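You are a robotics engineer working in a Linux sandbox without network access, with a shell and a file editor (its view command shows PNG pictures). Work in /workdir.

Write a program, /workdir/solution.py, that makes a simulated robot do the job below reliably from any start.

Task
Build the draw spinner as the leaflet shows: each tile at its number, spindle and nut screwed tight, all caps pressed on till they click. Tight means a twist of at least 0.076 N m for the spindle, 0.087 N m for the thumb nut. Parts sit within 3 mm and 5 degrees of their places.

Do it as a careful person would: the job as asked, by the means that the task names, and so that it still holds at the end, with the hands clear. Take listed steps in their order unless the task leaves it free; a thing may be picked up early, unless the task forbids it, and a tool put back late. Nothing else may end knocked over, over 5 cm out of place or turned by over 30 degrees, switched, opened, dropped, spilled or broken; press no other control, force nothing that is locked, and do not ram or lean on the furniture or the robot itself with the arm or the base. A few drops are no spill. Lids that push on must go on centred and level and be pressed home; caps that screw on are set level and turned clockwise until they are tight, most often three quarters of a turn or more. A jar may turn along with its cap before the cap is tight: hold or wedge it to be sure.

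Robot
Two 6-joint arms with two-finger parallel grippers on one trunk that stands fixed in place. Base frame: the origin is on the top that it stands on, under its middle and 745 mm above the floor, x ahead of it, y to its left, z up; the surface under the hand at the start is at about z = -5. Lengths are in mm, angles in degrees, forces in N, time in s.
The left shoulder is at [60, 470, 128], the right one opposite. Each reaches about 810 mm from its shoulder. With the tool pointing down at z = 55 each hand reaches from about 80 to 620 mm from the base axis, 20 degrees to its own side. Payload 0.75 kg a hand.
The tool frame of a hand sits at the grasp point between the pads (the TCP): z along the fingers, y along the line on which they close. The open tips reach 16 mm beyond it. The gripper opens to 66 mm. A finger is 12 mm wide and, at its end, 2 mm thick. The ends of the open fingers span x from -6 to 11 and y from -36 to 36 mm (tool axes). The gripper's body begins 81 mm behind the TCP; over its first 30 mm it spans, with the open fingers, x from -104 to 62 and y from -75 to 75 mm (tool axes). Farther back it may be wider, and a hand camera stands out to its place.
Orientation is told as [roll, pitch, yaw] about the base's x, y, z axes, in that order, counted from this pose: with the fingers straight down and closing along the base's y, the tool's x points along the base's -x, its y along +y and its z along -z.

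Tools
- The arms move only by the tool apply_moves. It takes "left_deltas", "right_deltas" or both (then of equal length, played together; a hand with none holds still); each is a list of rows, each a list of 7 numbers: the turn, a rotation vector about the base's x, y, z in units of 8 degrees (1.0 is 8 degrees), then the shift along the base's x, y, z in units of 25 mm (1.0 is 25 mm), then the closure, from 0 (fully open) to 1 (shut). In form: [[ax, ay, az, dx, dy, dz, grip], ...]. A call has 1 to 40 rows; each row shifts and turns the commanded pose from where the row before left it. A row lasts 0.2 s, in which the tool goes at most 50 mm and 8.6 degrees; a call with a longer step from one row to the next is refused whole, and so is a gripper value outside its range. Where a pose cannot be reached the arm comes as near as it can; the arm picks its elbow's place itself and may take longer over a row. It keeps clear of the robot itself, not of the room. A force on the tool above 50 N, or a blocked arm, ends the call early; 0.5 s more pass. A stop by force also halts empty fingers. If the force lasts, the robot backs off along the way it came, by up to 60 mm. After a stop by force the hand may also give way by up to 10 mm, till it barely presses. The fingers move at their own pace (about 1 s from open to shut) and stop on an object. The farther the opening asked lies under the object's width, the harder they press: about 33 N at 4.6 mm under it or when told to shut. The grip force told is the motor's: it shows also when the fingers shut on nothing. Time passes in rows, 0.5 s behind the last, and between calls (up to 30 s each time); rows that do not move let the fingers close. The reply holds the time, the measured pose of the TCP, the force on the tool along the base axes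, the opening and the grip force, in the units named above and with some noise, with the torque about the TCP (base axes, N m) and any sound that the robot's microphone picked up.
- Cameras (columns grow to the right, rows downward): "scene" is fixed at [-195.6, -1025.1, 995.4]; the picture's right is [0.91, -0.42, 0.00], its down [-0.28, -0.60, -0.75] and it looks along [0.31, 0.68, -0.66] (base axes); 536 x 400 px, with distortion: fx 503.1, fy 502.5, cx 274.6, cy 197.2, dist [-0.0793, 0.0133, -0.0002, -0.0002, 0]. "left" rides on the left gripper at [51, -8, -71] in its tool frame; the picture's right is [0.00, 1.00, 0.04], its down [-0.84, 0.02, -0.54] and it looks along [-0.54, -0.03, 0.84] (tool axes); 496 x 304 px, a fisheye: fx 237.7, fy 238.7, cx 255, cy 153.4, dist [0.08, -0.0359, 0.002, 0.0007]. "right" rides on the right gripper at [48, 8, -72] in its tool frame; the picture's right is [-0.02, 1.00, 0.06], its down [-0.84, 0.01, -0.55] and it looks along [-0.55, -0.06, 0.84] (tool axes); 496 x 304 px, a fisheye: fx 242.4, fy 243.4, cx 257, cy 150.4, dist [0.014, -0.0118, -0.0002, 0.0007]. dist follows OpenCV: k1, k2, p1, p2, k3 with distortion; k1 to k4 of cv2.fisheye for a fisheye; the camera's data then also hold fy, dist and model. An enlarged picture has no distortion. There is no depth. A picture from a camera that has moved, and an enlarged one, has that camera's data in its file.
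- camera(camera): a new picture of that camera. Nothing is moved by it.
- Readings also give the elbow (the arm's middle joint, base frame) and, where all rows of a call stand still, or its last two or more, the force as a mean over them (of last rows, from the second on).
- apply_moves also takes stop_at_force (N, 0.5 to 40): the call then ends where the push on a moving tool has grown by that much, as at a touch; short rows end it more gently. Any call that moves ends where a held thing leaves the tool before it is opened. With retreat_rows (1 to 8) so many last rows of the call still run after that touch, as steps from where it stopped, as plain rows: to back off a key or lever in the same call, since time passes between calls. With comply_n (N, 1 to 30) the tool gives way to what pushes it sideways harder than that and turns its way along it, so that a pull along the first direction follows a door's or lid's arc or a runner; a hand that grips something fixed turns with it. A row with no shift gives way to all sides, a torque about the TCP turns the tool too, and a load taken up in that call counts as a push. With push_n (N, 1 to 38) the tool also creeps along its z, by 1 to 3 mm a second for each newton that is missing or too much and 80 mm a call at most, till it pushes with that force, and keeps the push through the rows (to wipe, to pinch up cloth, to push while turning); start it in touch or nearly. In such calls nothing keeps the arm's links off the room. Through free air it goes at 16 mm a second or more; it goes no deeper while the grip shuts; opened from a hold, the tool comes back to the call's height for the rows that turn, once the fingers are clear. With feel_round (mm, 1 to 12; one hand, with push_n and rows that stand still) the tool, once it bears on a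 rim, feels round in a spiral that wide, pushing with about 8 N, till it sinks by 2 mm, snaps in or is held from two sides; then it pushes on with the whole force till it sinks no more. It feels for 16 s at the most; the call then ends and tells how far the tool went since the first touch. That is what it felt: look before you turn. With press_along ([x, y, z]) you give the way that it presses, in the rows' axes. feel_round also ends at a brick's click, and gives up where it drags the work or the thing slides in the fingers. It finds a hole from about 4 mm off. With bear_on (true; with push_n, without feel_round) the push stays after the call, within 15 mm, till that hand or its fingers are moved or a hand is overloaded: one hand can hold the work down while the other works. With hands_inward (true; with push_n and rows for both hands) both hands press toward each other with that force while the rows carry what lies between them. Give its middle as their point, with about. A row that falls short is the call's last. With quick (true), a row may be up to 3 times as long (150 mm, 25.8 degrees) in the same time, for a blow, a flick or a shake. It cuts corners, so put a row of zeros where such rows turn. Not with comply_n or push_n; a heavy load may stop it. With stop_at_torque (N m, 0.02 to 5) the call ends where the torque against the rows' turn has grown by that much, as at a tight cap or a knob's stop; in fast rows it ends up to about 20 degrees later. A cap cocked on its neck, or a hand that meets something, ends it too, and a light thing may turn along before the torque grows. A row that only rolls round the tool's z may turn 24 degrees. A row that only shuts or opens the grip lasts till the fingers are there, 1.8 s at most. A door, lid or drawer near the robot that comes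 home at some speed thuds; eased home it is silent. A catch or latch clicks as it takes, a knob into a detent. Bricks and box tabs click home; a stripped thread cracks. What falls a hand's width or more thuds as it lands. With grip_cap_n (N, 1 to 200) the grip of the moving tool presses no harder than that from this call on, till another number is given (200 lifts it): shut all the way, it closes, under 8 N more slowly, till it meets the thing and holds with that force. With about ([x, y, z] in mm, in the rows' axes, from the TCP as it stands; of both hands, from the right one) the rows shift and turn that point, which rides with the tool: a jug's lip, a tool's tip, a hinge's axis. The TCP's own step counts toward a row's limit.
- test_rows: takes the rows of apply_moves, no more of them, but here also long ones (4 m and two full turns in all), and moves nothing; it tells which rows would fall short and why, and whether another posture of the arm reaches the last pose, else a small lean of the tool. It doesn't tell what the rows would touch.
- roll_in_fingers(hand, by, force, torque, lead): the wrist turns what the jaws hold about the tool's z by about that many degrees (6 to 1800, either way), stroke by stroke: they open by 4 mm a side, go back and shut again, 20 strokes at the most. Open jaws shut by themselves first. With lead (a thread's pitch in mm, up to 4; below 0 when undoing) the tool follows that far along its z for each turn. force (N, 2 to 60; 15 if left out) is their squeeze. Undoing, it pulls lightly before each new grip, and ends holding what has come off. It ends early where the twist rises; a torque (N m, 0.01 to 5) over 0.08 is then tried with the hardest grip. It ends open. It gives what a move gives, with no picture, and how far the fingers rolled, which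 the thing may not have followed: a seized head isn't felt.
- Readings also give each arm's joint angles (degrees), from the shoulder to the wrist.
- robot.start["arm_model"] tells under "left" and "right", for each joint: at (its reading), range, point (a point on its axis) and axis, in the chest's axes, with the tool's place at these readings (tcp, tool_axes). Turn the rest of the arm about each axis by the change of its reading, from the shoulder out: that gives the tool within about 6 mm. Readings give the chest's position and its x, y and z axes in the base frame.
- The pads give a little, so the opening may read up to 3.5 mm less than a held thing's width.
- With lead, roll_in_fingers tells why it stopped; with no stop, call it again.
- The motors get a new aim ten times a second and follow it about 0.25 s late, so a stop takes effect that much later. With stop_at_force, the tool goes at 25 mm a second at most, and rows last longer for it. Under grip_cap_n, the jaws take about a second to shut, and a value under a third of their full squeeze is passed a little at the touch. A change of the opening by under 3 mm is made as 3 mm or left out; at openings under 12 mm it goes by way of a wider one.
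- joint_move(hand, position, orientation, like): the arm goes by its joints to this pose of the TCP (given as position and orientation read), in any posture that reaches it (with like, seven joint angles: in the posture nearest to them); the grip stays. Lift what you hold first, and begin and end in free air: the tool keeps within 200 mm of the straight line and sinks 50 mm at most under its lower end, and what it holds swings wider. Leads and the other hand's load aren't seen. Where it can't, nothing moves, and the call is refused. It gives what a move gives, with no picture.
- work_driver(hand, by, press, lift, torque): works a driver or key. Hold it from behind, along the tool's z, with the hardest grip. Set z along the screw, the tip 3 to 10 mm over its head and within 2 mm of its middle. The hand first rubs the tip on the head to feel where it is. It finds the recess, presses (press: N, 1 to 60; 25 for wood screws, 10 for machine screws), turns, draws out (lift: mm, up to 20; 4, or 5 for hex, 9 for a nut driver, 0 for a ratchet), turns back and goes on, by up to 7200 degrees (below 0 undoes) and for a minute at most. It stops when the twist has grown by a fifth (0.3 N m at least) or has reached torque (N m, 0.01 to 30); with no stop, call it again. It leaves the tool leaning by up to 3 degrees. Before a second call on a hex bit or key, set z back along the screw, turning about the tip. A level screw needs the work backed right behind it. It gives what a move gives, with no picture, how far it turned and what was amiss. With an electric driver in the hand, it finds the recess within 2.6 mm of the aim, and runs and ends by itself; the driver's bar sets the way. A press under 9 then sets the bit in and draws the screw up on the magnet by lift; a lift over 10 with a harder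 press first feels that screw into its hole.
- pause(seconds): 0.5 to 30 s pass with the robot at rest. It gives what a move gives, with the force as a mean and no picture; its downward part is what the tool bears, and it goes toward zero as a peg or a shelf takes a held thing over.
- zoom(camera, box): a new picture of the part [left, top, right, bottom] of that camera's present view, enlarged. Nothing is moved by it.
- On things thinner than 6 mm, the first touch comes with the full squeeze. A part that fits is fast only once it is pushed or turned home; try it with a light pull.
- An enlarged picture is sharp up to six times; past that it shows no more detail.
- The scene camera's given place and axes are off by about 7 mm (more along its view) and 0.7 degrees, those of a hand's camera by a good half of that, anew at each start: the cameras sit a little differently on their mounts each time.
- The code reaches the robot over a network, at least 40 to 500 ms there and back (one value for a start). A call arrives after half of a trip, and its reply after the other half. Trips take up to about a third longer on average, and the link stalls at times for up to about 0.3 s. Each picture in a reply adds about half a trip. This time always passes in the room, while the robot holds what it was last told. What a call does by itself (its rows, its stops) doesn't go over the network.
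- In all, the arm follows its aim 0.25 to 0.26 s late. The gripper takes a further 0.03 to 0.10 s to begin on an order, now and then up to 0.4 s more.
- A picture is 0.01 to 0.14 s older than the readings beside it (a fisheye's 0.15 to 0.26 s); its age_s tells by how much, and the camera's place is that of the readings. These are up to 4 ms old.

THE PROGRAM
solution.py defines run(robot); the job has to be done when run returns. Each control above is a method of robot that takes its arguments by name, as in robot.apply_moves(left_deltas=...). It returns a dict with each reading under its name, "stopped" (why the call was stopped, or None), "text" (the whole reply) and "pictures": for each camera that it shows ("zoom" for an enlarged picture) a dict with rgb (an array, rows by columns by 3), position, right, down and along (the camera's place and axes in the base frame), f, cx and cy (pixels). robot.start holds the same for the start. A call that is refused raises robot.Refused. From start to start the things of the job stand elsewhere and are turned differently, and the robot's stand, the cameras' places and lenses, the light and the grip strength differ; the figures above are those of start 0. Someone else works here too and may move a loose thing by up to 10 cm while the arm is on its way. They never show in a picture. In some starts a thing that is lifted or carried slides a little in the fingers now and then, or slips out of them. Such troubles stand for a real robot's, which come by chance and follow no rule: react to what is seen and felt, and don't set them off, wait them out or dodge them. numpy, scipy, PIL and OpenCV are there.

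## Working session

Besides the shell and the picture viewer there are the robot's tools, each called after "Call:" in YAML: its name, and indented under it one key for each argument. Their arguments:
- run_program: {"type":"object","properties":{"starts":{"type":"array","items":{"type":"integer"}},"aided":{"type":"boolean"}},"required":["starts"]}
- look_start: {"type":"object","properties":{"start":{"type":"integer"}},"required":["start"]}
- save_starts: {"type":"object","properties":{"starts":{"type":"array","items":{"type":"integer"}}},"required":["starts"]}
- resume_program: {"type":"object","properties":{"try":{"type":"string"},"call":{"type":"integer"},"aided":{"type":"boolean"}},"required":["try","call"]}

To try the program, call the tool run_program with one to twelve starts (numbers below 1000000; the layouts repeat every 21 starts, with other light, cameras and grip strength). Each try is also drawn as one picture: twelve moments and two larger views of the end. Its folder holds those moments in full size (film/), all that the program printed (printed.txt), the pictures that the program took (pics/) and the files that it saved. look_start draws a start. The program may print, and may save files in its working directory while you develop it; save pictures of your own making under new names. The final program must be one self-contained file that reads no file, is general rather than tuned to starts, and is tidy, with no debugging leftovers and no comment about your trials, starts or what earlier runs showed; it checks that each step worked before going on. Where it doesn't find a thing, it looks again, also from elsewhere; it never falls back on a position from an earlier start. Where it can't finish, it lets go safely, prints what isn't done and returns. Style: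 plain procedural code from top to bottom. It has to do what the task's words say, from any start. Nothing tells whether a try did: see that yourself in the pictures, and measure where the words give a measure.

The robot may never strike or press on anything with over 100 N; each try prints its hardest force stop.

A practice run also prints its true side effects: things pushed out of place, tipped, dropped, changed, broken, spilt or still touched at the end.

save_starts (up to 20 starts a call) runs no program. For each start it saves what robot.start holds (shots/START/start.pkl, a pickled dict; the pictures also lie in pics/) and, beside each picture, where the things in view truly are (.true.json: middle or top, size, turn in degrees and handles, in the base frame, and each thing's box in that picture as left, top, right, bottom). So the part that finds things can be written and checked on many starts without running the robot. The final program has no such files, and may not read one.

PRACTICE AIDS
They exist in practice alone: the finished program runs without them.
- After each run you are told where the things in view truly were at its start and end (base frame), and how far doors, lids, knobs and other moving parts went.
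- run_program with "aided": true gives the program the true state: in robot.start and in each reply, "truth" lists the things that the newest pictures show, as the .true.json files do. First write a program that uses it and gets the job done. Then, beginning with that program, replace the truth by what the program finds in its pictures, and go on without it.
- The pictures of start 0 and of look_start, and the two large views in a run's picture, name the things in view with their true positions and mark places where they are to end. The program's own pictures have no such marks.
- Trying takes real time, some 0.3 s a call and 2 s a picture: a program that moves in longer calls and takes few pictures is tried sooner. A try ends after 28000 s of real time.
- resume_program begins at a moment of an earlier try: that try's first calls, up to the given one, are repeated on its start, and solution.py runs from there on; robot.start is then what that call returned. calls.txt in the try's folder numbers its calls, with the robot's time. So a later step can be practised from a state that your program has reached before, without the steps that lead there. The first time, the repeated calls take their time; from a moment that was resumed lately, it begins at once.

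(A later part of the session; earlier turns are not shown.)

```bash
cd /workdir; cat src/45_cal* src/47_leaflet* src/50_parts*
```

```text
# ---------------------------------------------------------------- calibration

def upright_tool(x, y, z, yaw=0.0):
    return pose(rot("z", yaw) @ DOWN, (x, y, z))


def finger_edges(view, _):
    corners = FINGER_OUTLINE + [0, view["opening"] / 2, 0]
    points, tangents = joined([segment(a, b, count)
                               for a, b, count in zip(corners, corners[1:], (14, 1, 6, 20))])
    dark = -np.minimum(view["rgb"].mean(2), 0.6)
    return [(points * [1, side, 1], tangents * [side, 1, side], dark, 0.03) for side in (1, -1)]


def calibrate_camera(robot, hand):
    """Finds the camera's true place on the hand from the fingers' outline at three openings."""
    views = []
    for opening in (20, 43, FULL_OPENING):
        set_fingers(robot, hand, opening)
        views.append(look_at(robot, hand, apply(tool_pose(hand), TIPS - [0, 0, 10]), 48))
    told = arms[hand]["told_mount"]
    x, counts = fit_outline(views, finger_edges, lambda _, x: told @ nudge(x), np.zeros(6),
                            [0.35] * 3 + [5] * 3, (50, 30, 15, 8, 4, 2, 2))
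    if counts[:, 0].sum() < 0.7 * counts[:, 2].sum():
        return False
    arms[hand]["mount"] = told @ nudge(x)
    return True


def calibrate_arms(sightings):
    """Finds the joints' offsets with which all sightings of the base agree, and the base."""
    first, corners = sightings[0][1], circle(100, 0, 4)[0]
    in_tool = [inverse(view["tool"]) @ base for view, base in sightings]

    def adopt(x):
        table["base"] = pose(rot("z", x[3]), x[:3])
        table["z"] = x[2] - BASE_HEIGHT
        for hand, own in zip(HANDS, x[4:].reshape(2, 11)):
            arms[hand].update(flange=nudge(own[:6]), offsets=np.r_[own[6:], 0])

    def misfit(x):
        adopt(x)
        errors = np.ravel([apply(tool_pose(view["hand"], view["q"]) @ seen, corners)
                           - apply(table["base"], corners)
                           for (view, _), seen in zip(sightings, in_tool)]) / 0.4
        spread = [0.3, 0.3, 3, 1, 1, 1, 1.2, 0.7, 0.7, 2.5, 2] * 2
        return np.r_[errors / (1 + errors ** 2) ** 0.25, x[4:] / spread]

    adopt(least_squares(misfit, np.r_[first[:3, 3], heading(first[:, 0]), np.zeros(22)]).x)


def sight_base(robot, hand, base):
    """Looks at the base from several sides. Returns each view with the base's pose in it."""
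    sightings = []
    shoulder = arms[hand]["shoulder"]
    way, distance = heading(base[:3, 3] - shoulder), np.hypot(*(base[:3, 3] - shoulder)[:2])
    for nearer, aside, height, roll in ((0, 0, 200, 0), (150, 0, 200, 0), (0, -10, 170, 70),
                                        (0, 2, 170, 150), (0, 5, 170, -50), (0, 0, 150, -130)):
        bearing = way + aside * -SIDE[hand]
        x, y, _ = shoulder + rot("z", bearing)[:, 0] * (min(distance, 535) - nearer)
        move(robot, hand, upright_tool(x, y, height, bearing + roll * SIDE[hand]))
        view = look_at(robot, hand, base[:3, 3], 1.2 * BASE_RADIUS)
        found = find_base(view, base[2, 3])
        if found is not None:
            sightings.append((view, found))
    return sightings


# ---------------------------------------------------------------- the leaflet

LEAFLET = np.array([(0, -210, 0), (0, 210, 0), (300, 210, 0), (300, -210, 0)], float)
LEAFLET_SLOPE = 62
# The round drawings on it: middle and half axes, up the sheet and across it.
DRAWINGS = [(50, 26, 37, 55), (46, -129, 35, 35), (131, 52, 27, 40), (222, 152, 28, 45),
            (220, 52, 30, 39), (214, -50, 27, 39), (214, -152, 27, 39)]


def find_leaflet(views):
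    """The pose in which the leaflet's drawings show darkest against the paper round them."""
    ring = circle(1, 0, 10)[0]
    rims = [np.vstack([ring * [a * size, b * size, 0] + [x, y, 0] for x, y, a, b in DRAWINGS])
            for size in (0.8, 1.2)]
    feet = box(np.arange(280, 750, 6), np.arange(-400, 400, 6), [table["z"]])
    shades = [masked(view, np.log(view["rgb"][..., 2] + 0.03)) for view in views]
    best = (0, None)
    for angle in range(-24, 25, 3):
        stand, score = pose(rot("z", angle) @ rot("y", -LEAFLET_SLOPE)), 0
        for view, shade in zip(views, shades):
            inner, outer = (sample(shade, project(view, apply(stand, rim) + feet[:, None]))
                            for rim in rims)
            score = score + np.nan_to_num(np.tanh((outer - inner) / 0.4)).mean(1)
        if score.max() > best[0]:
            best = score.max(), shift(*feet[score.argmax()]) @ stand
    return best


# ---------------------------------------------------------------- the parts

# solids: convex pieces; rings: radius and height of circles that show from above; count: how many.
KINDS = {
    "tile": dict(count=5, rings=[(4.8, 14)], solids=[prism(
        [(-42.05, 24.15)] + [(94 * np.cos(a) - 80, 94 * np.sin(a))
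                             for a in np.linspace(0, 0.598, 9)], 14)]),
    "stud cap": dict(count=5, rings=[], solids=[
        lathe((7.95, 0), (7.95, 10.7), (6.7, 12.2), (4.6, 13.1), (1.4, 13.6))]),
    "spindle": dict(count=1, rings=[(12.4, 24)], solids=[
        lathe((12.4, 0), (13, 0.6), (13, 23.4), (12.4, 24)), lathe((5.3, 24), (5.3, 65), (4.3, 66)),
        lathe((3.7, 66), (3.7, 87), (2.7, 88))]),
    "bearing": dict(count=1, rings=[(6, 10), (8.5, 10), (12.5, 10)],
                    solids=[lathe((15, 0.6), (15, 9.4))]),
    "arrow": dict(count=1, rings=[(6, 20)], solids=[
        lathe((15, 0), (15, 19.5)), prism([(-70, 18), (-10, 5.5)], 5.5),
        prism([(10, 5.5), (57, 5.5)], 5.8), prism([(56.4, 13.7), (87.8, 0)], 5.5)]),
    "spacer": dict(count=1, rings=[(6, 10), (11.9, 10)], solids=[lathe((12, 0.5), (12, 9.5))]),
    "thumb nut": dict(count=1, rings=[(4.25, 12)], solids=[lathe((15, 1), (15, 11), (14, 12))]),
    "end cap": dict(count=1, rings=[(10, 12)], solids=[lathe((10, 0), (10, 12), (5, 17))]),
}
SPINDLE_LYING = shift(z=16.2) @ pose(rot("y", 98.2))
HUES = [(-25, 22, ["tile"]), (22, 62, ["tile", "stud cap", "thumb nut"]), (56, 105, ["end cap"]),
        (105, 185, ["tile"]), (185, 246, ["tile"]), (246, 325, ["tile"])]


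def part_edges(view, camera, kind):
    """The part's contour, and the rings on it if the camera is above them."""
    solids, rings = KINDS[kind]["solids"], KINDS[kind]["rings"]
    spacing = min(np.ptp(np.vstack(solids), axis=0).max() / 18, 3.5)
    return [silhouette(view, camera, solids, spacing)] + [
        circle(radius, z, 28) for radius, z in rings if camera[2, 3] > z + 20]


def covered(view, frame, solids, margin):
    """A mask of where the solids show, widened by so many pixels."""
    mask = np.zeros(view["rgb"].shape[:2], np.uint8)
    for corners in solids:
        pixels = project(view, apply(frame, corners)).clip(-9999, 9999)
        cv2.fillConvexPoly(mask, cv2.convexHull(np.round(pixels).astype(np.int32)), 1)
    return cv2.dilate(mask, disc(margin)) > 0


def disc(radius):
    return cv2.getStructuringElement(cv2.MORPH_ELLIPSE, (2 * radius + 1,) * 2)


def square_grid(half, step):
    steps = np.arange(-half, half + step / 2, step)
    return np.array([(x, y, 0) for x in steps for y in steps])


def search_part(view, kind, poses, offsets, slack, mask=None):
    """The pose, shifted by one of the offsets, whose outline best meets edges within the slack.

    With a mask, the contour should also have the mask on its inside only."""
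    image, best = masked(view, view["rgb"]), (-np.inf, None)
    for frame in poses:
        camera = inverse(frame) @ view["camera"]
        pieces = part_edges(view, camera, kind)
        points, tangents = joined(pieces)
        across = pixels_and_normals(view, camera, points, tangents)[1]
        across *= max(slack * view["f"] / apply(inverse(camera), points.mean(0))[2], 1.5)
        pixels = project(view, apply(frame, points) + offsets[:, None])
        step = sample(image, pixels - across) - sample(image, pixels + across)
        score = np.nan_to_num(np.tanh(abs(step).sum(2) / 0.3), nan=0.4).mean(1)
        if mask is not None:
            inside = sample(mask, pixels - across, 0) - sample(mask, pixels + across, 0)
            score += 1.5 * inside[:, :len(pieces[0][0])].mean(1)
        if score.max() > best[0]:
            best = score.max(), shift(*offsets[score.argmax()]) @ frame
    return best[1]


def fit_part(view, kind, guess, axes, spread, reaches=(5, 3, 2)):
    """Refines a pose by turns about and shifts along the given axes.

    Returns it with the share of its visible outline that matches and the share that is visible."""
    image = masked(view, view["rgb"])

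    def moved(x):
        return axes @ nudge(x) @ inverse(axes) @ guess

    x, counts = fit_outline(
        [view], lambda _, camera: [(*edge, image, 0.02) for edge in part_edges(view, camera, kind)],
        lambda _, x: inverse(moved(x)) @ view["camera"], np.zeros(6), spread, reaches)
    matched, visible, every = counts.sum(0)
    return moved(x), matched / max(visible, 1), visible / every


def middle_of(kind, frame):
    corners = np.vstack(KINDS[kind]["solids"])
    return apply(frame, (corners.min(0) + corners.max(0)) / 2)


def turned(frame, point, angle):
    """The pose turned about the upright line through a point."""
    return shift(*point) @ pose(rot("z", angle)) @ shift(*-point) @ frame


def blobs(view, mask, height):
    """The middle and area of each patch of a mask, taken as lying at this height."""
    xs, ys = view["camera"][:2, 3:] + np.arange(-330, 330, 1.5)
    flat = from_above(view, mask, shift(z=height), xs, ys) > 0.5
    _, _, stats, middles = cv2.connectedComponentsWithStats(flat.astype(np.uint8))
    return [(np.array([xs[0] + 1.5 * i, ys[0] + 1.5 * j]), 1.5 ** 2 * area)
            for (j, i), area in zip(middles[1:], stats[1:, cv2.CC_STAT_AREA])]


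def ring_spots(view, grey, height, radii, shades):
    """The places at this height that show concentric rings of these shades."""
    xs, ys = view["camera"][:2, 3:] + np.arange(-330, 330, 1.0)
    flat = np.nan_to_num(from_above(view, grey, shift(z=height), xs, ys), nan=1.0)
    pattern = np.float32(shades)[np.searchsorted(radii, np.hypot(*np.mgrid[-13:14, -13:14]))]
    likeness = cv2.matchTemplate(flat, pattern, cv2.TM_CCOEFF_NORMED)
    likeness[cv2.matchTemplate(flat, pattern, cv2.TM_CCOEFF) < 0.2 * pattern.var() * pattern.size] = 0
    peaks = np.argwhere((likeness > 0.5) & (likeness == cv2.dilate(likeness, disc(7))))
    return [np.array([xs[i + 13], ys[j + 13]]) for i, j in peaks]


def settle_on(view, kind, spot, level, rests, mask):
    """Fits a part that rests near a spot. Returns what is known of it, or None if it isn't there."""
    point = np.array([*spot, 0])
    long = kind in ("tile", "arrow", "spindle")
    poses = [turned(shift(*(spot - middle_of(kind, rest)[:2]), level) @ rest, point, angle)
             for rest in rests
             for angle in range(0, 360, 8 if kind in ("tile", "arrow") or rest[2, 2] < 0.5 else 360)]
    frame = search_part(view, kind, poses, square_grid(*((20, 2.5) if long else (6, 1))),
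                        3 if long else 1.2, mask)
    poses = [turned(frame, point, angle) for angle in (np.linspace(-6, 6, 9) if long else [0])]
    frame = search_part(view, kind, poses, square_grid(3 if long else 1.2, 0.6), 0.8, mask)
    frame, matched, visible = fit_part(view, kind, frame, shift(*middle_of(kind, frame)),
                                       [0.2, 0.2, 3 if long else 0.01, 3, 3, 1.5])
    if visible < 0.65 or matched < 0.3:
        return None
    return dict(kind=kind, pose=frame, match=matched, number=None,
                range=np.linalg.norm(middle_of(kind, frame) - view["camera"][:3, 3]))


def find_parts(view, kinds=tuple(KINDS)):
    """The loose parts of these kinds that a view shows on the table."""
    level, found = table["z"], []
    rgb = np.nan_to_num(balanced(view), nan=1.0)
    hue, colourful, bright = np.moveaxis(
        cv2.cvtColor(cv2.GaussianBlur(rgb, (0, 0), 1.0), cv2.COLOR_RGB2HSV), 2, 0)
    base = [lathe((BASE_RADIUS, -2), (BASE_RADIUS, -BASE_HEIGHT))]
    free = ~(view["fingers"] | covered(view, table["base"], base, 1)
             | covered(view, table["leaflet"], [LEAFLET * [0.7, 1, 1]], 1))

    def consider(kind, spot, mask=None, rests=(np.eye(4),)):
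        if kind in kinds and within_reach(spot):
            part = settle_on(view, kind, spot, level, rests, mask)
            if part and kind == "tile":
                likeness = abs(read_digit(view, part["pose"] @ shift(-24.9, 0, 14), 25.6))
                part = dict(part, number=int(likeness.argmax()) + 1, lk=np.sort(likeness)[-2:]) if likeness.max() > 0.3 else None
            found.extend([part] if part else [])

    def consider_blobs(mask, kinds, rests=(np.eye(4),)):
        mask = (mask & free).astype(np.float32)
        for (spot, area), kind in itertools.product(blobs(view, mask, level + 9), kinds):
            if 0.5 < area / AREAS[kind] < 3.2:
                consider(kind, spot, mask, rests)

    for low, high, coloured in HUES:
        consider_blobs(((hue - low) % 360 < high - low) & (colourful > 0.3) & (bright > 0.2), coloured)
    consider_blobs(cv2.morphologyEx(((bright < 0.58) & (colourful < 0.3)).astype(np.uint8),
                                    cv2.MORPH_OPEN, disc(2)) > 0, ["arrow"])
    for kind, radii, shades in (("bearing", (6, 8.5, 12.5, 15), (0.4, 1, 0.3, 1, 0.8)),
                                ("spacer", (6, 12), (0.4, 1.1, 0.75))):
        for spot in ring_spots(view, np.where(free, rgb[..., 2], 1), level + 10, radii, shades):
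            consider(kind, spot)
    for part in found:
        if part["match"] > 0.6:
            free &= ~covered(view, part["pose"], KINDS[part["kind"]]["solids"], 4)
    shade = np.sqrt(view["rgb"].mean(2))
    grain = abs(cv2.GaussianBlur(shade, (0, 0), 1.0) - cv2.GaussianBlur(shade, (0, 0), 2.0))
    steel = ((grain > 7 * max(np.median(grain), 0.0005)) & free).astype(np.uint8)
    steel = cv2.erode(cv2.dilate(steel, disc(5)), disc(7))
    steel = cv2.morphologyEx(steel * (colourful < 0.3), cv2.MORPH_OPEN, disc(3))
    consider_blobs(steel > 0, ["spindle"], (np.eye(4), SPINDLE_LYING))
    return found


AREAS = {"tile": 3900, "stud cap": 200, "thumb nut": 650, "end cap": 310, "arrow": 2900, "spindle": 1100}


def within_reach(spot):
    return spot[0] > -110 and any(100 < np.hypot(*(spot[:2] - arm["shoulder"][:2])) < 690
                                  for arm in arms.values())


def shows(view, point, reach=520):
    """Whether a point is near the camera and in the picture, beside the fingers."""
    seen = apply(inverse(view["camera"]), point)
    column, row = project(view, point)
    rows, columns = view["fingers"].shape
    return (seen[2] > 0 and np.linalg.norm(seen) < reach and 12 < column < columns - 12
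            and 12 < row < rows - 12 and not view["fingers"][int(row), int(column)])


def follow(view, kind, frame, slack):
    """Finds a resting part again within the slack of its last pose."""
    frame = search_part(view, kind, [frame], square_grid(slack, 0.8), 0.8)
    return fit_part(view, kind, frame, shift(*middle_of(kind, frame)), [0.2, 0.2, 3, 3, 3, 0.7])


def gather_parts(views, kinds=tuple(KINDS)):
    """The parts that the views show, the surest first. Each is checked in every view of its place."""
    found = []
    for part in sorted((part for view in views for part in find_parts(view, kinds)),
                       key=lambda part: part["range"] / 1000 - part["match"]):
        kind, frame = part["kind"], part["pose"]
        if not any(kind == other["kind"] and abs(frame - other["pose"])[:3, 3].max() < 7
                   for other in found):
            fits = [follow(view, kind, frame, 5) for view in views if shows(view, middle_of(kind, frame))]
            matches = sorted(matched for _, matched, visible in fits if visible > 0.6)
            found.append(dict(part, match=np.mean([part["match"], *matches[-3:]]), all=np.array(matches)))
    return sorted(found, key=lambda part: -part["match"])
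```

```bash
cd /workdir; cat src/60_plan* src/70_hold*
```

```text
# ---------------------------------------------------------------- room and reach

# Where the fingertips take a part, how wide it is there, and how the hand may be turned to it.
ANY_TURN = range(0, 360, 15)
GRIPS = {"tile": ((-14, 0, 4), 56, (90, 270)), "stud cap": ((0, 0, 4), 16, ANY_TURN),
         "spindle": ((0, 0, 8), 26, ANY_TURN), "bearing": ((0, 0, 3), 30, ANY_TURN),
         "arrow": ((0, 0, 6), 30, (0, 180)), "spacer": ((0, 0, 3.5), 24, ANY_TURN),
         "thumb nut": ((0, 0, 3), 30, ANY_TURN), "end cap": ((0, 0, 4), 20, ANY_TURN)}
SCREWED = ("spindle", "thumb nut")
UNFIT = 1e4     # the cost of a pose that cannot be taken


@functools.lru_cache(None)
def hand_solids(hand, opening):
    """The hand's convex pieces as hulls, each with the gap that it should keep."""
    finger = [np.vstack([box((-6, 10), (0, 2), [16]), box((-18, 18), (0, 22), [-29])]),
              np.vstack([box((-18, 18), (0, 22), [-29]), box((-34, 28), (0, 50), [-50, -81])])]
    fingers = [(piece + [0, opening / 2, 0]) * [1, side, 1] for side in (1, -1) for piece in finger]
    body = [box((-104, 62), (-75, 75), (-160, -81)), box((-45, 45), (-45, 45), (-235, -160)),
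            box(*[(-17, 17)] * 3) + arms[hand]["told_mount"][:3, 3]]
    return [(ConvexHull(corners), 8) for corners in fingers] + [
        (ConvexHull(corners), 30) for corners in body]


@functools.lru_cache(None)
def surface_of(kind):
    """Points all over a part, a few millimetres apart."""
    points = []
    for corners in KINDS[kind]["solids"]:
        low, high = corners.min(0), corners.max(0)
        grid = box(*[np.linspace(a, b, int((b - a) / 5) + 2) for a, b in zip(low, high)])
        planes = ConvexHull(corners).equations
        points += [corners[::1 + len(corners) // 48],
                   grid[(grid @ planes[:, :3].T + planes[:, 3]).max(1) < 1.5]]
    return np.vstack(points)


def column(x, y, radius, heights):
    return np.vstack([circle(radius, z, 12 + int(radius / 2))[0] for z in heights]) + [x, y, 0]


def obstacles(without=None):
    """Points on everything that stands on the table, leaving out one part."""
    fittings = [column(0, 0, r, [0]) for r in (BASE_RADIUS, 110, 100)]
    fittings += [apply(place_frame(n), column(STUD_CIRCLE, 0, 4, [STUD_HEIGHT])) for n in NUMBERS]
    points = [apply(table["base"], np.vstack(fittings)), column(0, 0, 50, (10, 30, 50))]
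    points += [column(-0.25 * max(z - 100, 0), 0, 36, [z]) for z in range(70, 460, 25)]
    points += [column(*arm["shoulder"][:2], 66, range(10, 180, 25)) for arm in arms.values()]
    points += [apply(table["leaflet"], box(np.arange(0, 341, 17), np.arange(-210, 211, 15), [0]))]
    points += [apply(part["pose"], surface_of(part["kind"]))
               for part in table["parts"] if part is not without]
    return np.vstack(points)


def joint_cost(hand, tool):
    """How near the arm comes to its limits at this pose."""
    q = joints_for(hand, tool)
    spare = np.minimum(q - [-150, 12, 12, -165, 10, -168], [150, 170, 160, 165, 121, 168] - q)
    if spare.min() < 0:
        return UNFIT
    return (np.maximum([0, 5, 40, 10, 12, 12] - spare, 0) ** 2).sum() / 8 + (q[5] / 100) ** 2


def crowding(hand, tool, opening, points, load=()):
    """How near the hand, and a load given as hulls, come to the points and to the table."""
    near = apply(inverse(tool), points[((points - tool[:3, 3]) ** 2).sum(1) < 250 ** 2])
    cost = 0.0
    for hull, wanted in [*hand_solids(hand, round(opening)), *((hull, 14) for hull in load)]:
        some = near[((near > hull.min_bound - wanted) & (near < hull.max_bound + wanted)).all(1)]
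        gap = (some @ hull.equations[:, :3].T + hull.equations[:, 3]).max(1).min(initial=wanted)
        if wanted > 20:
            gap = min(gap, 1.5 * (apply(tool, hull.points)[:, 2].min() - table["z"]))
        if gap < 0.15 * wanted:
            return UNFIT
        cost += 150 * (1 - gap / wanted) ** 2
    return cost


def pose_cost(hand, tool, opening, points, rise):
    """The cost of coming down to a pose from so much higher up."""
    cost = joint_cost(hand, shift(z=rise) @ tool) + joint_cost(hand, tool)
    return cost if cost >= UNFIT else cost + crowding(hand, tool, opening, points)


def grasp_pose(kind, frame, turn, lean):
    """The tool pose that holds a part at this pose, leaning about the line between the pads."""
    pads = TIPS * ([0, 1, 1] if kind in SCREWED and lean == 0 else 1)
    return (frame @ shift(*GRIPS[kind][0]) @ shift(z=0.05 * abs(lean))
            @ pose(rot("z", turn) @ DOWN @ rot("y", lean)) @ shift(*-pads))


def opening_for(kind):
    return min(GRIPS[kind][1] + 13, FULL_OPENING)


def best_grasp(hand, kind, frames, turns, lean, points, rise):
    """The cheapest way to hold a part at one of these poses: cost, tool pose, the part's pose."""
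    options = [(grasp_pose(kind, frame, turn, lean), frame) for frame in frames for turn in turns]
    costs = [pose_cost(hand, tool, opening_for(kind), points, rise) for tool, _ in options]
    return (min(costs), *options[int(np.argmin(costs))])


def plan_carry(part, sources, targets, rise, hands=HANDS, upright=False):
    """The best hand and lean to take a part from one of the source poses to one of the targets."""
    kind, points, best = part["kind"], obstacles(without=part), dict(cost=UNFIT)
    leans = [0] if upright else (0, 10, -10, 20, -20, 30, -30)
    choices = [ANY_TURN] if GRIPS[kind][2] is ANY_TURN else [[turn] for turn in GRIPS[kind][2]]
    for lean, hand, turns in itertools.product(leans, hands, choices):
        cost = lean ** 2 / 10
        if cost < best["cost"]:
            take = best_grasp(hand, kind, sources, turns, lean, points, 40)
            if cost + take[0] < best["cost"]:
                put = best_grasp(hand, kind, targets, turns, lean, points, rise)
                if cost + take[0] + put[0] < best["cost"]:
                    best = dict(cost=cost + take[0] + put[0], hand=hand, take=take[1],
                                put=put[1], target=put[2], lean=lean)
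    return best


def free_spots(part, room):
    """Places on the table with so much room round them, the roomiest first."""
    points = obstacles(without=part)[:, :2]
    spots = box(np.arange(60, 520, 20), np.arange(-480, 481, 20), [table["z"]])
    gaps = np.array([np.hypot(*(points - spot[:2]).T).min() for spot in spots])
    beside = np.hypot(*(spots - table["base"][:3, 3])[:, :2].T) > BASE_RADIUS
    for arm in arms.values():
        beside &= (abs(spots - arm["shoulder"])[:, :2] > np.add([110, 125], room)).any(1)
    return [(spots[k], gaps[k]) for k in np.argsort(-gaps) if beside[k] and gaps[k] > room]


def plan_relay(part, targets, rise):
    """The best carry to a free place from which the part can be taken on to a target."""
    kind, best = part["kind"], dict(cost=UNFIT)
    size = np.ptp(surface_of(kind), axis=0)
    points = obstacles(without=part)
    spots = [spot for spot, _ in sorted(
        free_spots(part, size[:2].min() / 2 + 12),
        key=lambda s: max(np.hypot(*(s[0] - arm["shoulder"])[:2]) for arm in arms.values())
        - 1.5 * min(s[1], size[:2].max() / 2 + 25))]
    for spot in spots[:12]:
        rest = shift(*spot) @ shift(*-middle_of(kind, np.eye(4))[:2])
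        for angle in range(0, 180, 180 if GRIPS[kind][2] is ANY_TURN else 30):
            frame = turned(rest, spot, angle)
            near = points[np.hypot(*(points - spot)[:, :2].T) < 130, None, :2]
            gap = np.linalg.norm(near - apply(frame, surface_of(kind))[::3, :2], axis=2).min(initial=30)
            if gap < 10:
                continue
            onward = plan_carry(part, [frame], targets, rise, upright=kind in SCREWED)["cost"] + 30 - gap
            if onward < best["cost"]:
                plan = plan_carry(part, [part["pose"]], [frame], 40)
                if plan["cost"] + onward < best["cost"]:
                    best = dict(plan, cost=plan["cost"] + onward)
    return best


def travel(robot, hand, tool, part=None):
    """Goes to a pose by the lowest free way: up, across and down. A part may be in the hand."""
    start, points = tool_pose(hand), obstacles(without=part)
    load = [ConvexHull(apply(part["held"], solid))
            for solid in KINDS[part["kind"]]["solids"]] if part else []
    shoulder, best = arms[hand]["shoulder"], (np.inf, [tool])

    def above(end, height, radius):
        end = shift(z=max(table["z"] + height - apply(end, TIPS)[2], 0)) @ end
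        wrist = apply(end, (0, 0, -HAND_LENGTH)) - shoulder
        excess = 1 - np.sqrt(radius ** 2 - wrist[2] ** 2) / np.hypot(*wrist[:2])
        return shift(*-max(excess, 0) * wrist[:2]) @ end

    for height, radius in itertools.product((45, 70, 110, 150, 220), (595, 520, 440)):
        cost = (height + 595 - radius) / 5
        stops = [start, above(start, height, 595), above(start, height, radius),
                 above(tool, height, radius), above(tool, height, 595), tool]
        for a, b in zip(stops, stops[1:]):
            first, last = joints_for(hand, a), joints_for(hand, b)
            count = int(np.linalg.norm((a - b)[:3, 3]) / 15 + abs(first - last)[3:].max() / 10)
            for q in joint_path(first, last, count)[1:-1]:
                if cost < best[0]:
                    cost += crowding(hand, tool_pose(hand, q), now[hand + "_width"], points, load)
        if cost < best[0]:
            best = cost, stops
    stops = best[1][1:]
    for stop, following in zip(stops, stops[1:]):
        if abs(stop - following).max() > 0.1 and abs(stop - tool_pose(hand))[:3, 3].max() > 8:
            move(robot, hand, stop)
    move(robot, hand, tool)


# ---------------------------------------------------------------- taking and putting

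def look_at_part(robot, hand, kind, frame, margin):
    radius = np.linalg.norm(np.ptp(surface_of(kind), axis=0)) / 2
    return look_at(robot, hand, middle_of(kind, frame), radius + margin)


def take(robot, part, plan):
    hand, kind = plan["hand"], part["kind"]
    grasp = inverse(part["pose"]) @ plan["take"]
    set_fingers(robot, hand, FULL_OPENING)
    travel(robot, hand, shift(z=95 if kind == "spindle" else 40) @ plan["take"])
    view = look_at_part(robot, hand, kind, part["pose"], 18)
    robot.note('close',kind=kind,pose=part['pose'])
    frame = search_part(view, kind, [part["pose"]], square_grid(7, 0.7), 0.8)
    frame, matched, visible = fit_part(view, kind, frame, shift(*middle_of(kind, frame)), [0.2, 0.2, 3, 3, 3, 1.5])
    seen = dict(pose=frame, match=matched)
    log('close',kind,six(inverse(part['pose'])@seen['pose']),seen['match'])
    part["pose"] = seen["pose"]
    set_fingers(robot, hand, opening_for(kind))
    tool = part["pose"] @ grasp
    move(robot, hand, shift(z=22) @ tool, 15)
    settle(robot, hand, shift(z=17) @ tool, 1.0)
    go_on(robot, hand, tool, 5)
    log('at',six(inverse(tool)@tool_pose(hand)))
    set_fingers(robot, hand, 0)
    view = look_at_part(robot, hand, kind, part["pose"], 8)
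    frame = search_part(view, kind, [part["pose"]], square_grid(3, 0.5), 0.6)
    frame, matched, visible = fit_part(view, kind, frame, shift(*middle_of(kind, frame)), [1, 1, 3, 3, 3, 0.5])
    part["held"] = inverse(view["tool"]) @ frame
    robot.note('shut',kind=kind,pose=frame)
    log('shut',now[hand+'_width'],now[hand+'_grip_force'],six(inverse(part['pose'])@frame),matched,visible)


def check_hold(robot, hand, part):
    kind = part["kind"]
    view = look_at_part(robot, hand, kind, tool_pose(hand) @ part["held"], 8)
    frame, matched, visible = fit_part(view, kind, view["tool"] @ part["held"], view["tool"] @ shift(*TIPS), [1, 3, 2, 3, 1, 2], (10, 5, 3, 2))
    robot.note('held',kind=kind,pose=frame)
    log('held',now[hand+'_width'],six(shift(*-TIPS)@inverse(view['tool'])@frame@inverse(part['held'])@shift(*TIPS)),matched,visible)


def check_base(robot, hand, part=None):
    view = look(robot, hand, (0, -0.5), 1.0)
    if part:
        view["fingers"] |= covered(view, view["tool"] @ part["held"], KINDS[part["kind"]]["solids"], 4)
    base, counts = fit_base(view, table["base"], (6, 3, 2))
    robot.note('base',pose=base)
    log('base',six(inverse(table['base'])@base),counts.ravel())
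    return base
```

```bash
cd /workdir; for f in rec tail ex6 ex7 ex7e ex8 lib; do echo "#### $f"; cat dev/$f.py; done
```

```text
#### rec

# ---- development recorder (not part of the final program) ----
import pickle as _pk, time as _tm, os as _os
cv2.setNumThreads(1)
np.set_printoptions(precision=1,suppress=True,linewidth=200)
def six(T): return np.r_[turn_between(np.eye(4),T),T[:3,3]]
_N=[0]
def log(*a):
    with open('log.txt','a') as f: print(_N[0],*[round(float(x),2) if isinstance(x,(float,np.floating)) else x for x in a],file=f)
def restore(run,call):
    with open(f'/workdir/runs/{run}/state.pkl','rb') as f:
        while True:
            try: n,a,t=_pk.load(f)
            except EOFError: break
            for h in HANDS: arms[h].update(a[h])
            table.clear(); table.update(t)
            if n>=call: break
    _N[0]=call
class Rec:
    def __init__(s, robot):
        s._r=robot; s.start=robot.start; s.Refused=robot.Refused; s.t0=_tm.time(); s.first=True
        s.f=open('log.pkl','wb'); s.g=open('state.pkl','wb'); s._put('start',{},robot.start)
    def _put(s,name,kw,r):
        d=dict(r); d['pictures']={c:{k:v for k,v in p.items() if k!='rgb'} for c,p in r.get('pictures',{}).items()}
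        _pk.dump((_N[0],name,kw,d,_tm.time()-s.t0),s.f); s.f.flush()
    def note(s,name,**kw):
        _pk.dump((_N[0],'note:'+name,kw,{},_tm.time()-s.t0),s.f); s.f.flush()
    def keep(s):
        _pk.dump((_N[0],{h:{k:v for k,v in arms[h].items() if k!='lens' or s.first} for h in HANDS},table),s.g); s.g.flush(); s.first=False
    def __getattr__(s,name):
        fn=getattr(s._r,name)
        def call(**kw):
            s.keep(); _N[0]+=1
            r=fn(**kw); s._put(name,kw,r)
            if name not in('zoom','camera'):
                odd=[l for l in r['text'].split('\n') if l and not l.startswith(('time','left_','right_','chest','left joints allow','right joints allow'))]
                if odd: log('!',name,' | '.join(odd)[:400])
            return r
        return call
#### tail
_run=run
def run(robot):
    import traceback
    robot=Rec(robot)
    try: _run(robot)
    except Exception: log(traceback.format_exc()[-1500:]); print('CRASH')
    robot.keep()
#### ex6
NAME={'brass stud cap':'stud cap','ball bearing':'bearing','spinner arrow':'arrow','white spacer':'spacer','green end cap':'end cap'}
def prepare(robot):
    set_up(robot); views=[]; sightings=[]
    for h in HANDS:
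        move(robot,h,upright_tool(*tool_pose(h)[:2,3],250)); move(robot,h,upright_tool(330,400*SIDE[h],240))
        calibrate_camera(robot,h)
    for h in HANDS:
        s=SIDE[h]
        for x,y,z,yaw in ((480,470,250,0),(480,290,250,0),(280,400,250,0),(130,230,250,-30),(300,130,240,0)):
            move(robot,h,upright_tool(x,y*s,z,yaw*s))
            for side in (-1,1):
                views.append(look(robot,h,(0.5*side,-0.65),0.65)); robot.note('survey')
        sightings+=sight_base(robot,h,spot_base(views,22))
        move(robot,h,upright_tool(330,450*s,240))
    calibrate_arms(sightings); robot.note('cal',arms={h:{k:v for k,v in arms[h].items() if k!='lens'} for h in HANDS},table=table)
    table['leaflet']=shift(table['base'][0,3]+150,table['base'][1,3],table['z'])@pose(rot('y',-55))
    F=[p for v in views for p in find_parts(locate_view(v))]; table['parts']=[]
    for t in robot.start['truth']:
        c=[p for p in F if ('tile' if 'tile' in t['name'] else NAME.get(t['name'],t['name']))==p['kind'] and np.hypot(*(middle_of(p['kind'],p['pose'])-t['centre'])[:2])<22]
        if c: table['parts'].append(max(c,key=lambda p:p['match']))
        else: log('missing',t)
def park(robot,h):
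    if abs(tool_pose(h)[1,3])<400: travel(robot,h,upright_tool(330,450*SIDE[h],200))
def other(h): return HANDS[h=='left']
def fetch(robot,part,targets,rise):
    plan=plan_carry(part,[part['pose']],targets,rise,upright=part['kind'] in SCREWED)
    if plan['cost']>150:
        t=_tm.time(); relay=plan_relay(part,targets,rise); log('relay',plan['cost'],relay['cost'],_tm.time()-t,relay.get('lean'),relay.get('target',np.eye(4))[:3,3])
        if relay['cost']+60<plan['cost']:
            h=relay['hand']; park(robot,other(h)); take(robot,part,relay); travel(robot,h,shift(z=30)@relay['put'],part); check_hold(robot,h,part)
            go_on(robot,h,shift(z=-2)@relay['put'],5); part['pose']=tool_pose(h)@part['held']; set_fingers(robot,h,opening_for(part['kind'])); move(robot,h,shift(z=40)@relay['put'],15)
            plan=plan_carry(part,[part['pose']],targets,rise,upright=part['kind'] in SCREWED)
    h=plan['hand']; log('PLAN',part['kind'],part['number'],h,plan['cost'],plan['lean']); park(robot,other(h)); take(robot,part,plan)
    travel(robot,h,shift(z=rise)@plan['put'],part); check_hold(robot,h,part); check_base(robot,h,part)
    target=plan['target']
    if GRIPS[part['kind']][2] is ANY_TURN: target=target@pose(rot('z',heading((inverse(target)@plan['put']@part['held'])[:,0])))
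    return h,target
def lower(robot,h,part,target,zs):
    tool=target@inverse(part['held'])
    settle(robot,h,shift(z=zs[0])@tool)
    for z in zs:
        if z!=zs[0]: go_on(robot,h,shift(z=z)@tool)
        log(' z',z,(tool_pose(h)@part['held']-target)[:3,3],now[h+'_force'],now[h+'_width'])
def leave(robot,h,part,target,up):
    check_hold(robot,h,part)
    set_fingers(robot,h,opening_for(part['kind'])); part['pose']=target; part['done']=True
    move(robot,h,shift(z=up)@target@inverse(part['held']),12)
    v=look_at_part(robot,h,part['kind'],target,25); f,m,vis=fit_part(v,part['kind'],target,target,[2,2,2,2,2,3],(8,4,2)); robot.note('after',kind=part['kind'],pose=f); log('after',six(inverse(target)@f),m,vis)
def get(kind,n=None): return [p for p in table['parts'] if p['kind']==kind and p['number']==n and not p.get('done')][0]
#### ex7
STIFFNESS=np.array([0.9,4.3,3.9,0.2,0.65,0.18])
def lag_for(hand,q,force):
    rise=np.array([apply(tool_pose(hand,q+d),TIPS)[2] for d in np.eye(6)*0.01])-apply(tool_pose(hand,q),TIPS)[2]
    lag=-force*np.degrees(rise/0.01)/1000/STIFFNESS
    return lag+np.clip(lag,-PLAY,PLAY)
def push_cap(robot,h,top,lean=0):
    pts=obstacles(); park(robot,other(h))
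    opts=[shift(*top)@pose(rot('z',t)@DOWN@rot('x',lean))@shift(*-TIPS)@shift(y=-2*np.sign(lean)) for t in ANY_TURN]
    tool=min(opts,key=lambda t:pose_cost(h,shift(z=10)@t,0,pts,20))
    set_fingers(robot,h,0); travel(robot,h,shift(z=20)@tool)
    v=look_at(robot,h,top,30); robot.note('over')
    settle(robot,h,shift(z=4)@tool); go_on(robot,h,shift(z=-2)@tool)
    q=joints(h); log('touch',apply(tool_pose(h),TIPS)-top,now[h+'_force'])
    for f in (10,15,20,25,30,35,40):
        drive(robot,h,np.linspace(arms[h]['aim'],q+lag_for(h,q,f),4)[1:]); log(' f',f,apply(tool_pose(h),TIPS)-top,now[h+'_force'],joints(h)-q)
        if now['stopped'] or now.pop('heard',None): break
    v=look_at(robot,h,top,30); robot.note('pressed')
    drive(robot,h,np.linspace(arms[h]['aim'],q,5)[1:]); move(robot,h,shift(z=25)@tool,10)
#### ex7e
def roll_to(robot,h,angle,step,**o):
    aim=arms[h]['aim']; end=np.r_[aim[:5],angle]
    return drive(robot,h,np.linspace(aim,end,int(abs(angle-aim[5])/step)+2)[1:],**o)
def spin_truth(robot,name):
    r=robot.camera(camera='scene'); return [(t['centre'],t['yaw'],t['tilt']) for t in r.get('truth',[]) if name in t['name']]
def screw(robot,h,part):
    tool=tool_pose(h); q=joints(h); down=joints_for(h,shift(z=-1)@tool)-q; rest=joints_for(h,tool)+arms[h]['drift']; turned=0; spot=tool[:3,3]
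    for k in range(24):
        r0=joints(h)[5]; b=tool_pose(h)[:3,3]-spot
        ok=roll_to(robot,h,160,12,stop_at_torque=0.12); turned+=joints(h)[5]-r0
        log(' stroke',b,tool_pose(h)[:3,3]-spot,turned,now[h+'_torque'][2],now[h+'_force'],now[h+'_width'],now['time'],spin_truth(robot,part['kind']))
        if not ok: break
        drive(robot,h,[np.r_[(rest+down*turned/360*1.25)[:5],arms[h]['aim'][5]]])
        set_fingers(robot,h,42); roll_to(robot,h,-160,23); set_fingers(robot,h,0)
    set_fingers(robot,h,42); set_aim(robot,h); log(' resync',tool_pose(h)[:3,3]-spot,spin_truth(robot,part['kind']))
    roll_to(robot,h,0,23); set_fingers(robot,h,0)
    for ang in range(6,60,6):
        roll_to(robot,h,ang,7); log(ang,now[h+'_torque'][2],tool_pose(h)[:3,3]-spot,now[h+'_width'],spin_truth(robot,part['kind']))
        if now[h+'_torque'][2]>0.3: break
    set_fingers(robot,h,50); log(spin_truth(robot,part['kind']))
def run(robot):
    now.update(robot.start); restore('014_start3',255); restore('023_start3',635); h='right'
    set_fingers(robot,h,55); part=get('spindle'); part.update(pose=table['base'],done=True)
    t=tool_pose(h); p=t[:3,3]; lean=shift(*p)@pose(rot('z',59)@rot('y',-15)@rot('z',-59))@shift(*-p)
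    move(robot,h,shift(z=110)@lean@t,10)
    for kind,z in (('bearing',24),('arrow',34),('spacer',54)):
        part=get(kind); h,target=fetch(robot,part,[table['base']@pose(rot('z',a),(0,0,z)) for a in range(0,360,30 if kind=='arrow' else 360)],100-z)
        lower(robot,h,part,target,(91-z,78-z,68-z,58-z,2,-4)); leave(robot,h,part,target,100-z); log(spin_truth(robot,kind))
    part=get('thumb nut'); h,target=fetch(robot,part,[table['base']@shift(z=64)],34)
    roll_to(robot,h,-160,23); target=target@pose(rot('z',heading((inverse(target)@tool_pose(h)@part['held'])[:,0])))
    lower(robot,h,part,target,(27,23,19,15)); screw(robot,h,part); part.update(pose=target,done=True); move(robot,h,shift(z=35)@tool_pose(h),10)
    part=get('end cap'); h,target=fetch(robot,part,[table['base']@shift(z=76)],25)
    lower(robot,h,part,target,(15,8,2,-4)); leave(robot,h,part,target,30); log(spin_truth(robot,'end cap'))
    now.pop('heard',0); push_cap(robot,'left',apply(table['base'],(0,0,76+17+1.5)),0)
    robot.keep()
#### ex8
def run(robot):
    set_up(robot); views=[]; sightings=[]
    for h in HANDS:
        move(robot,h,upright_tool(*tool_pose(h)[:2,3],260)); move(robot,h,upright_tool(330,400*SIDE[h],240)); set_aim(robot,h)
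        log('cam',calibrate_camera(robot,h))
    for h in HANDS:
        s=SIDE[h]
        for x,y,z,yaw in ((280,430,250,0),(480,440,250,0),(480,260,250,0),(340,130,250,0),(250,260,250,0),(120,210,250,-30)):
            move(robot,h,upright_tool(x,y*s,z,yaw*s))
            for side in (-1,1):
                views.append(look(robot,h,(0.5*side,-0.65),0.65)); robot.note('survey')
        move(robot,h,pose(rot('y',-55)@DOWN,(330,170*s,270))); look(robot,h,(0,-0.6),1.0); robot.note('leaflet')
        sg=sight_base(robot,h,spot_base(views,22)); sightings+=sg; log('sightings',len(sg))
        move(robot,h,upright_tool(330,450*s,240)); log('drift',arms[h]['drift'])
    calibrate_arms(sightings); robot.note('cal',arms={h:{k:v for k,v in arms[h].items() if k!='lens'} for h in HANDS},table=table)
    log(six(table['base']))
#### lib
import glob as _g
from util import *
for _f in sorted(_g.glob('/workdir/src/*.py')): exec(compile(open(_f).read(),_f,'exec'))
class Fake:
    def __init__(s,start): s.start=start
def open_run(run):
    S,V=views(run if '/' in run else '/workdir/runs/'+run)
    for h in HANDS:
        if h in S['pictures']: S['pictures'][h]['rgb']=np.zeros((304,496,3),np.uint8)
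    set_up(Fake(S)); return S,V
def mk(v):
    now.update(v['now']); p=dict(v['p']); p['rgb']=rgb(p); return make_view(v['h'],p)
def draw(view,cam,pieces,sc=1,mask=True):
    im=(view['rgb'][:,:,::-1]*255).astype(np.uint8); im=cv2.resize(im,None,fx=sc,fy=sc,interpolation=cv2.INTER_CUBIC if sc>1 else cv2.INTER_AREA)
    if mask:
        cs,_=cv2.findContours(view['fingers'].astype(np.uint8),cv2.RETR_LIST,cv2.CHAIN_APPROX_SIMPLE); cv2.drawContours(im,[(c*sc).astype(np.int32) for c in cs],-1,(255,128,0),1)
    for pc in pieces:
        for u in project(view,pc[0],cam):
            if abs(u).max()<2000: cv2.circle(im,tuple(np.round(((u+0.5)*sc-0.5)*16).astype(int)),14,(255,0,255),-1,cv2.LINE_AA,4)
    return im
def save(ims,cols,name='a'):
    h=max(i.shape[0] for i in ims); w=max(i.shape[1] for i in ims); rows=(len(ims)+cols-1)//cols
    G=np.zeros((rows*h,cols*w,3),np.uint8)
    for k,i in enumerate(ims): G[k//cols*h:k//cols*h+i.shape[0],k%cols*w:k%cols*w+i.shape[1]]=i
    cv2.imwrite(f'/workdir/dev/out/{name}.png',G)
def six(T): return np.r_[turn_between(np.eye(4),T),T[:3,3]]
def calibrated(run):
    "opens a run with the calibration that it noted, or one made here"
    S,V=open_run(run); f=f'/workdir/dev/out/cal_{run}.pkl'; kw=None
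    for n,name,k,r,t in load(run):
        if name=='note:cal': kw=k; break
    if kw is None and os.path.exists(f): kw=pickle.load(open(f,'rb'))
    if kw is None:
        for h in HANDS:
            told=arms[h]['told_mount']
            x,c=fit_outline([mk(v) for v in V if v['tag']=='fingers' and v['h']==h],finger_edges,lambda _,x:told@nudge(x),np.zeros(6),[.35]*3+[5]*3,(50,30,15,8,4,2,2)); arms[h]['mount']=told@nudge(x)
        ws=[mk(v) for v in V if v['tag']=='base']; sg=[(w,find_base(w,19)) for w in ws]; sg=[s for s in sg if s[1] is not None]; print(run,len(sg),'of',len(ws))
        calibrate_arms(sg); kw=dict(arms={h:{k:v for k,v in arms[h].items() if k!='lens'} for h in HANDS},table=dict(table)); pickle.dump(kw,open(f,'wb'))
    for h in HANDS: arms[h].update(kw['arms'][h])
    table.update(kw['table']); table['z']=table['base'][2,3]-BASE_HEIGHT; return S,V
def resumed(run,first):
    calibrated(first); return views('/workdir/runs/'+run)[1]
def show(V,tags,sc=0.6,cols=6,lo=0,hi=1e9,dots=True):
    ims=[]
    for v in V:
        if (v['tag'] in tags or not tags) and lo<=v['n']<=hi:
            w=mk(v); n=v['note']; cam=inverse(n['pose'])@w['camera'] if n.get('pose') is not None else None
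            pcs=[] if cam is None or not dots else part_edges(w,cam,n['kind']) if 'kind' in n else [label_edges(),rim_edges(cam[:3,3])]
            im=draw(w,cam,pcs,sc,dots); cv2.putText(im,f"{v['n']} {v['tag']}",(3,14),0,.5,(0,255,255),1); ims.append(im)
    save(ims,cols)
```

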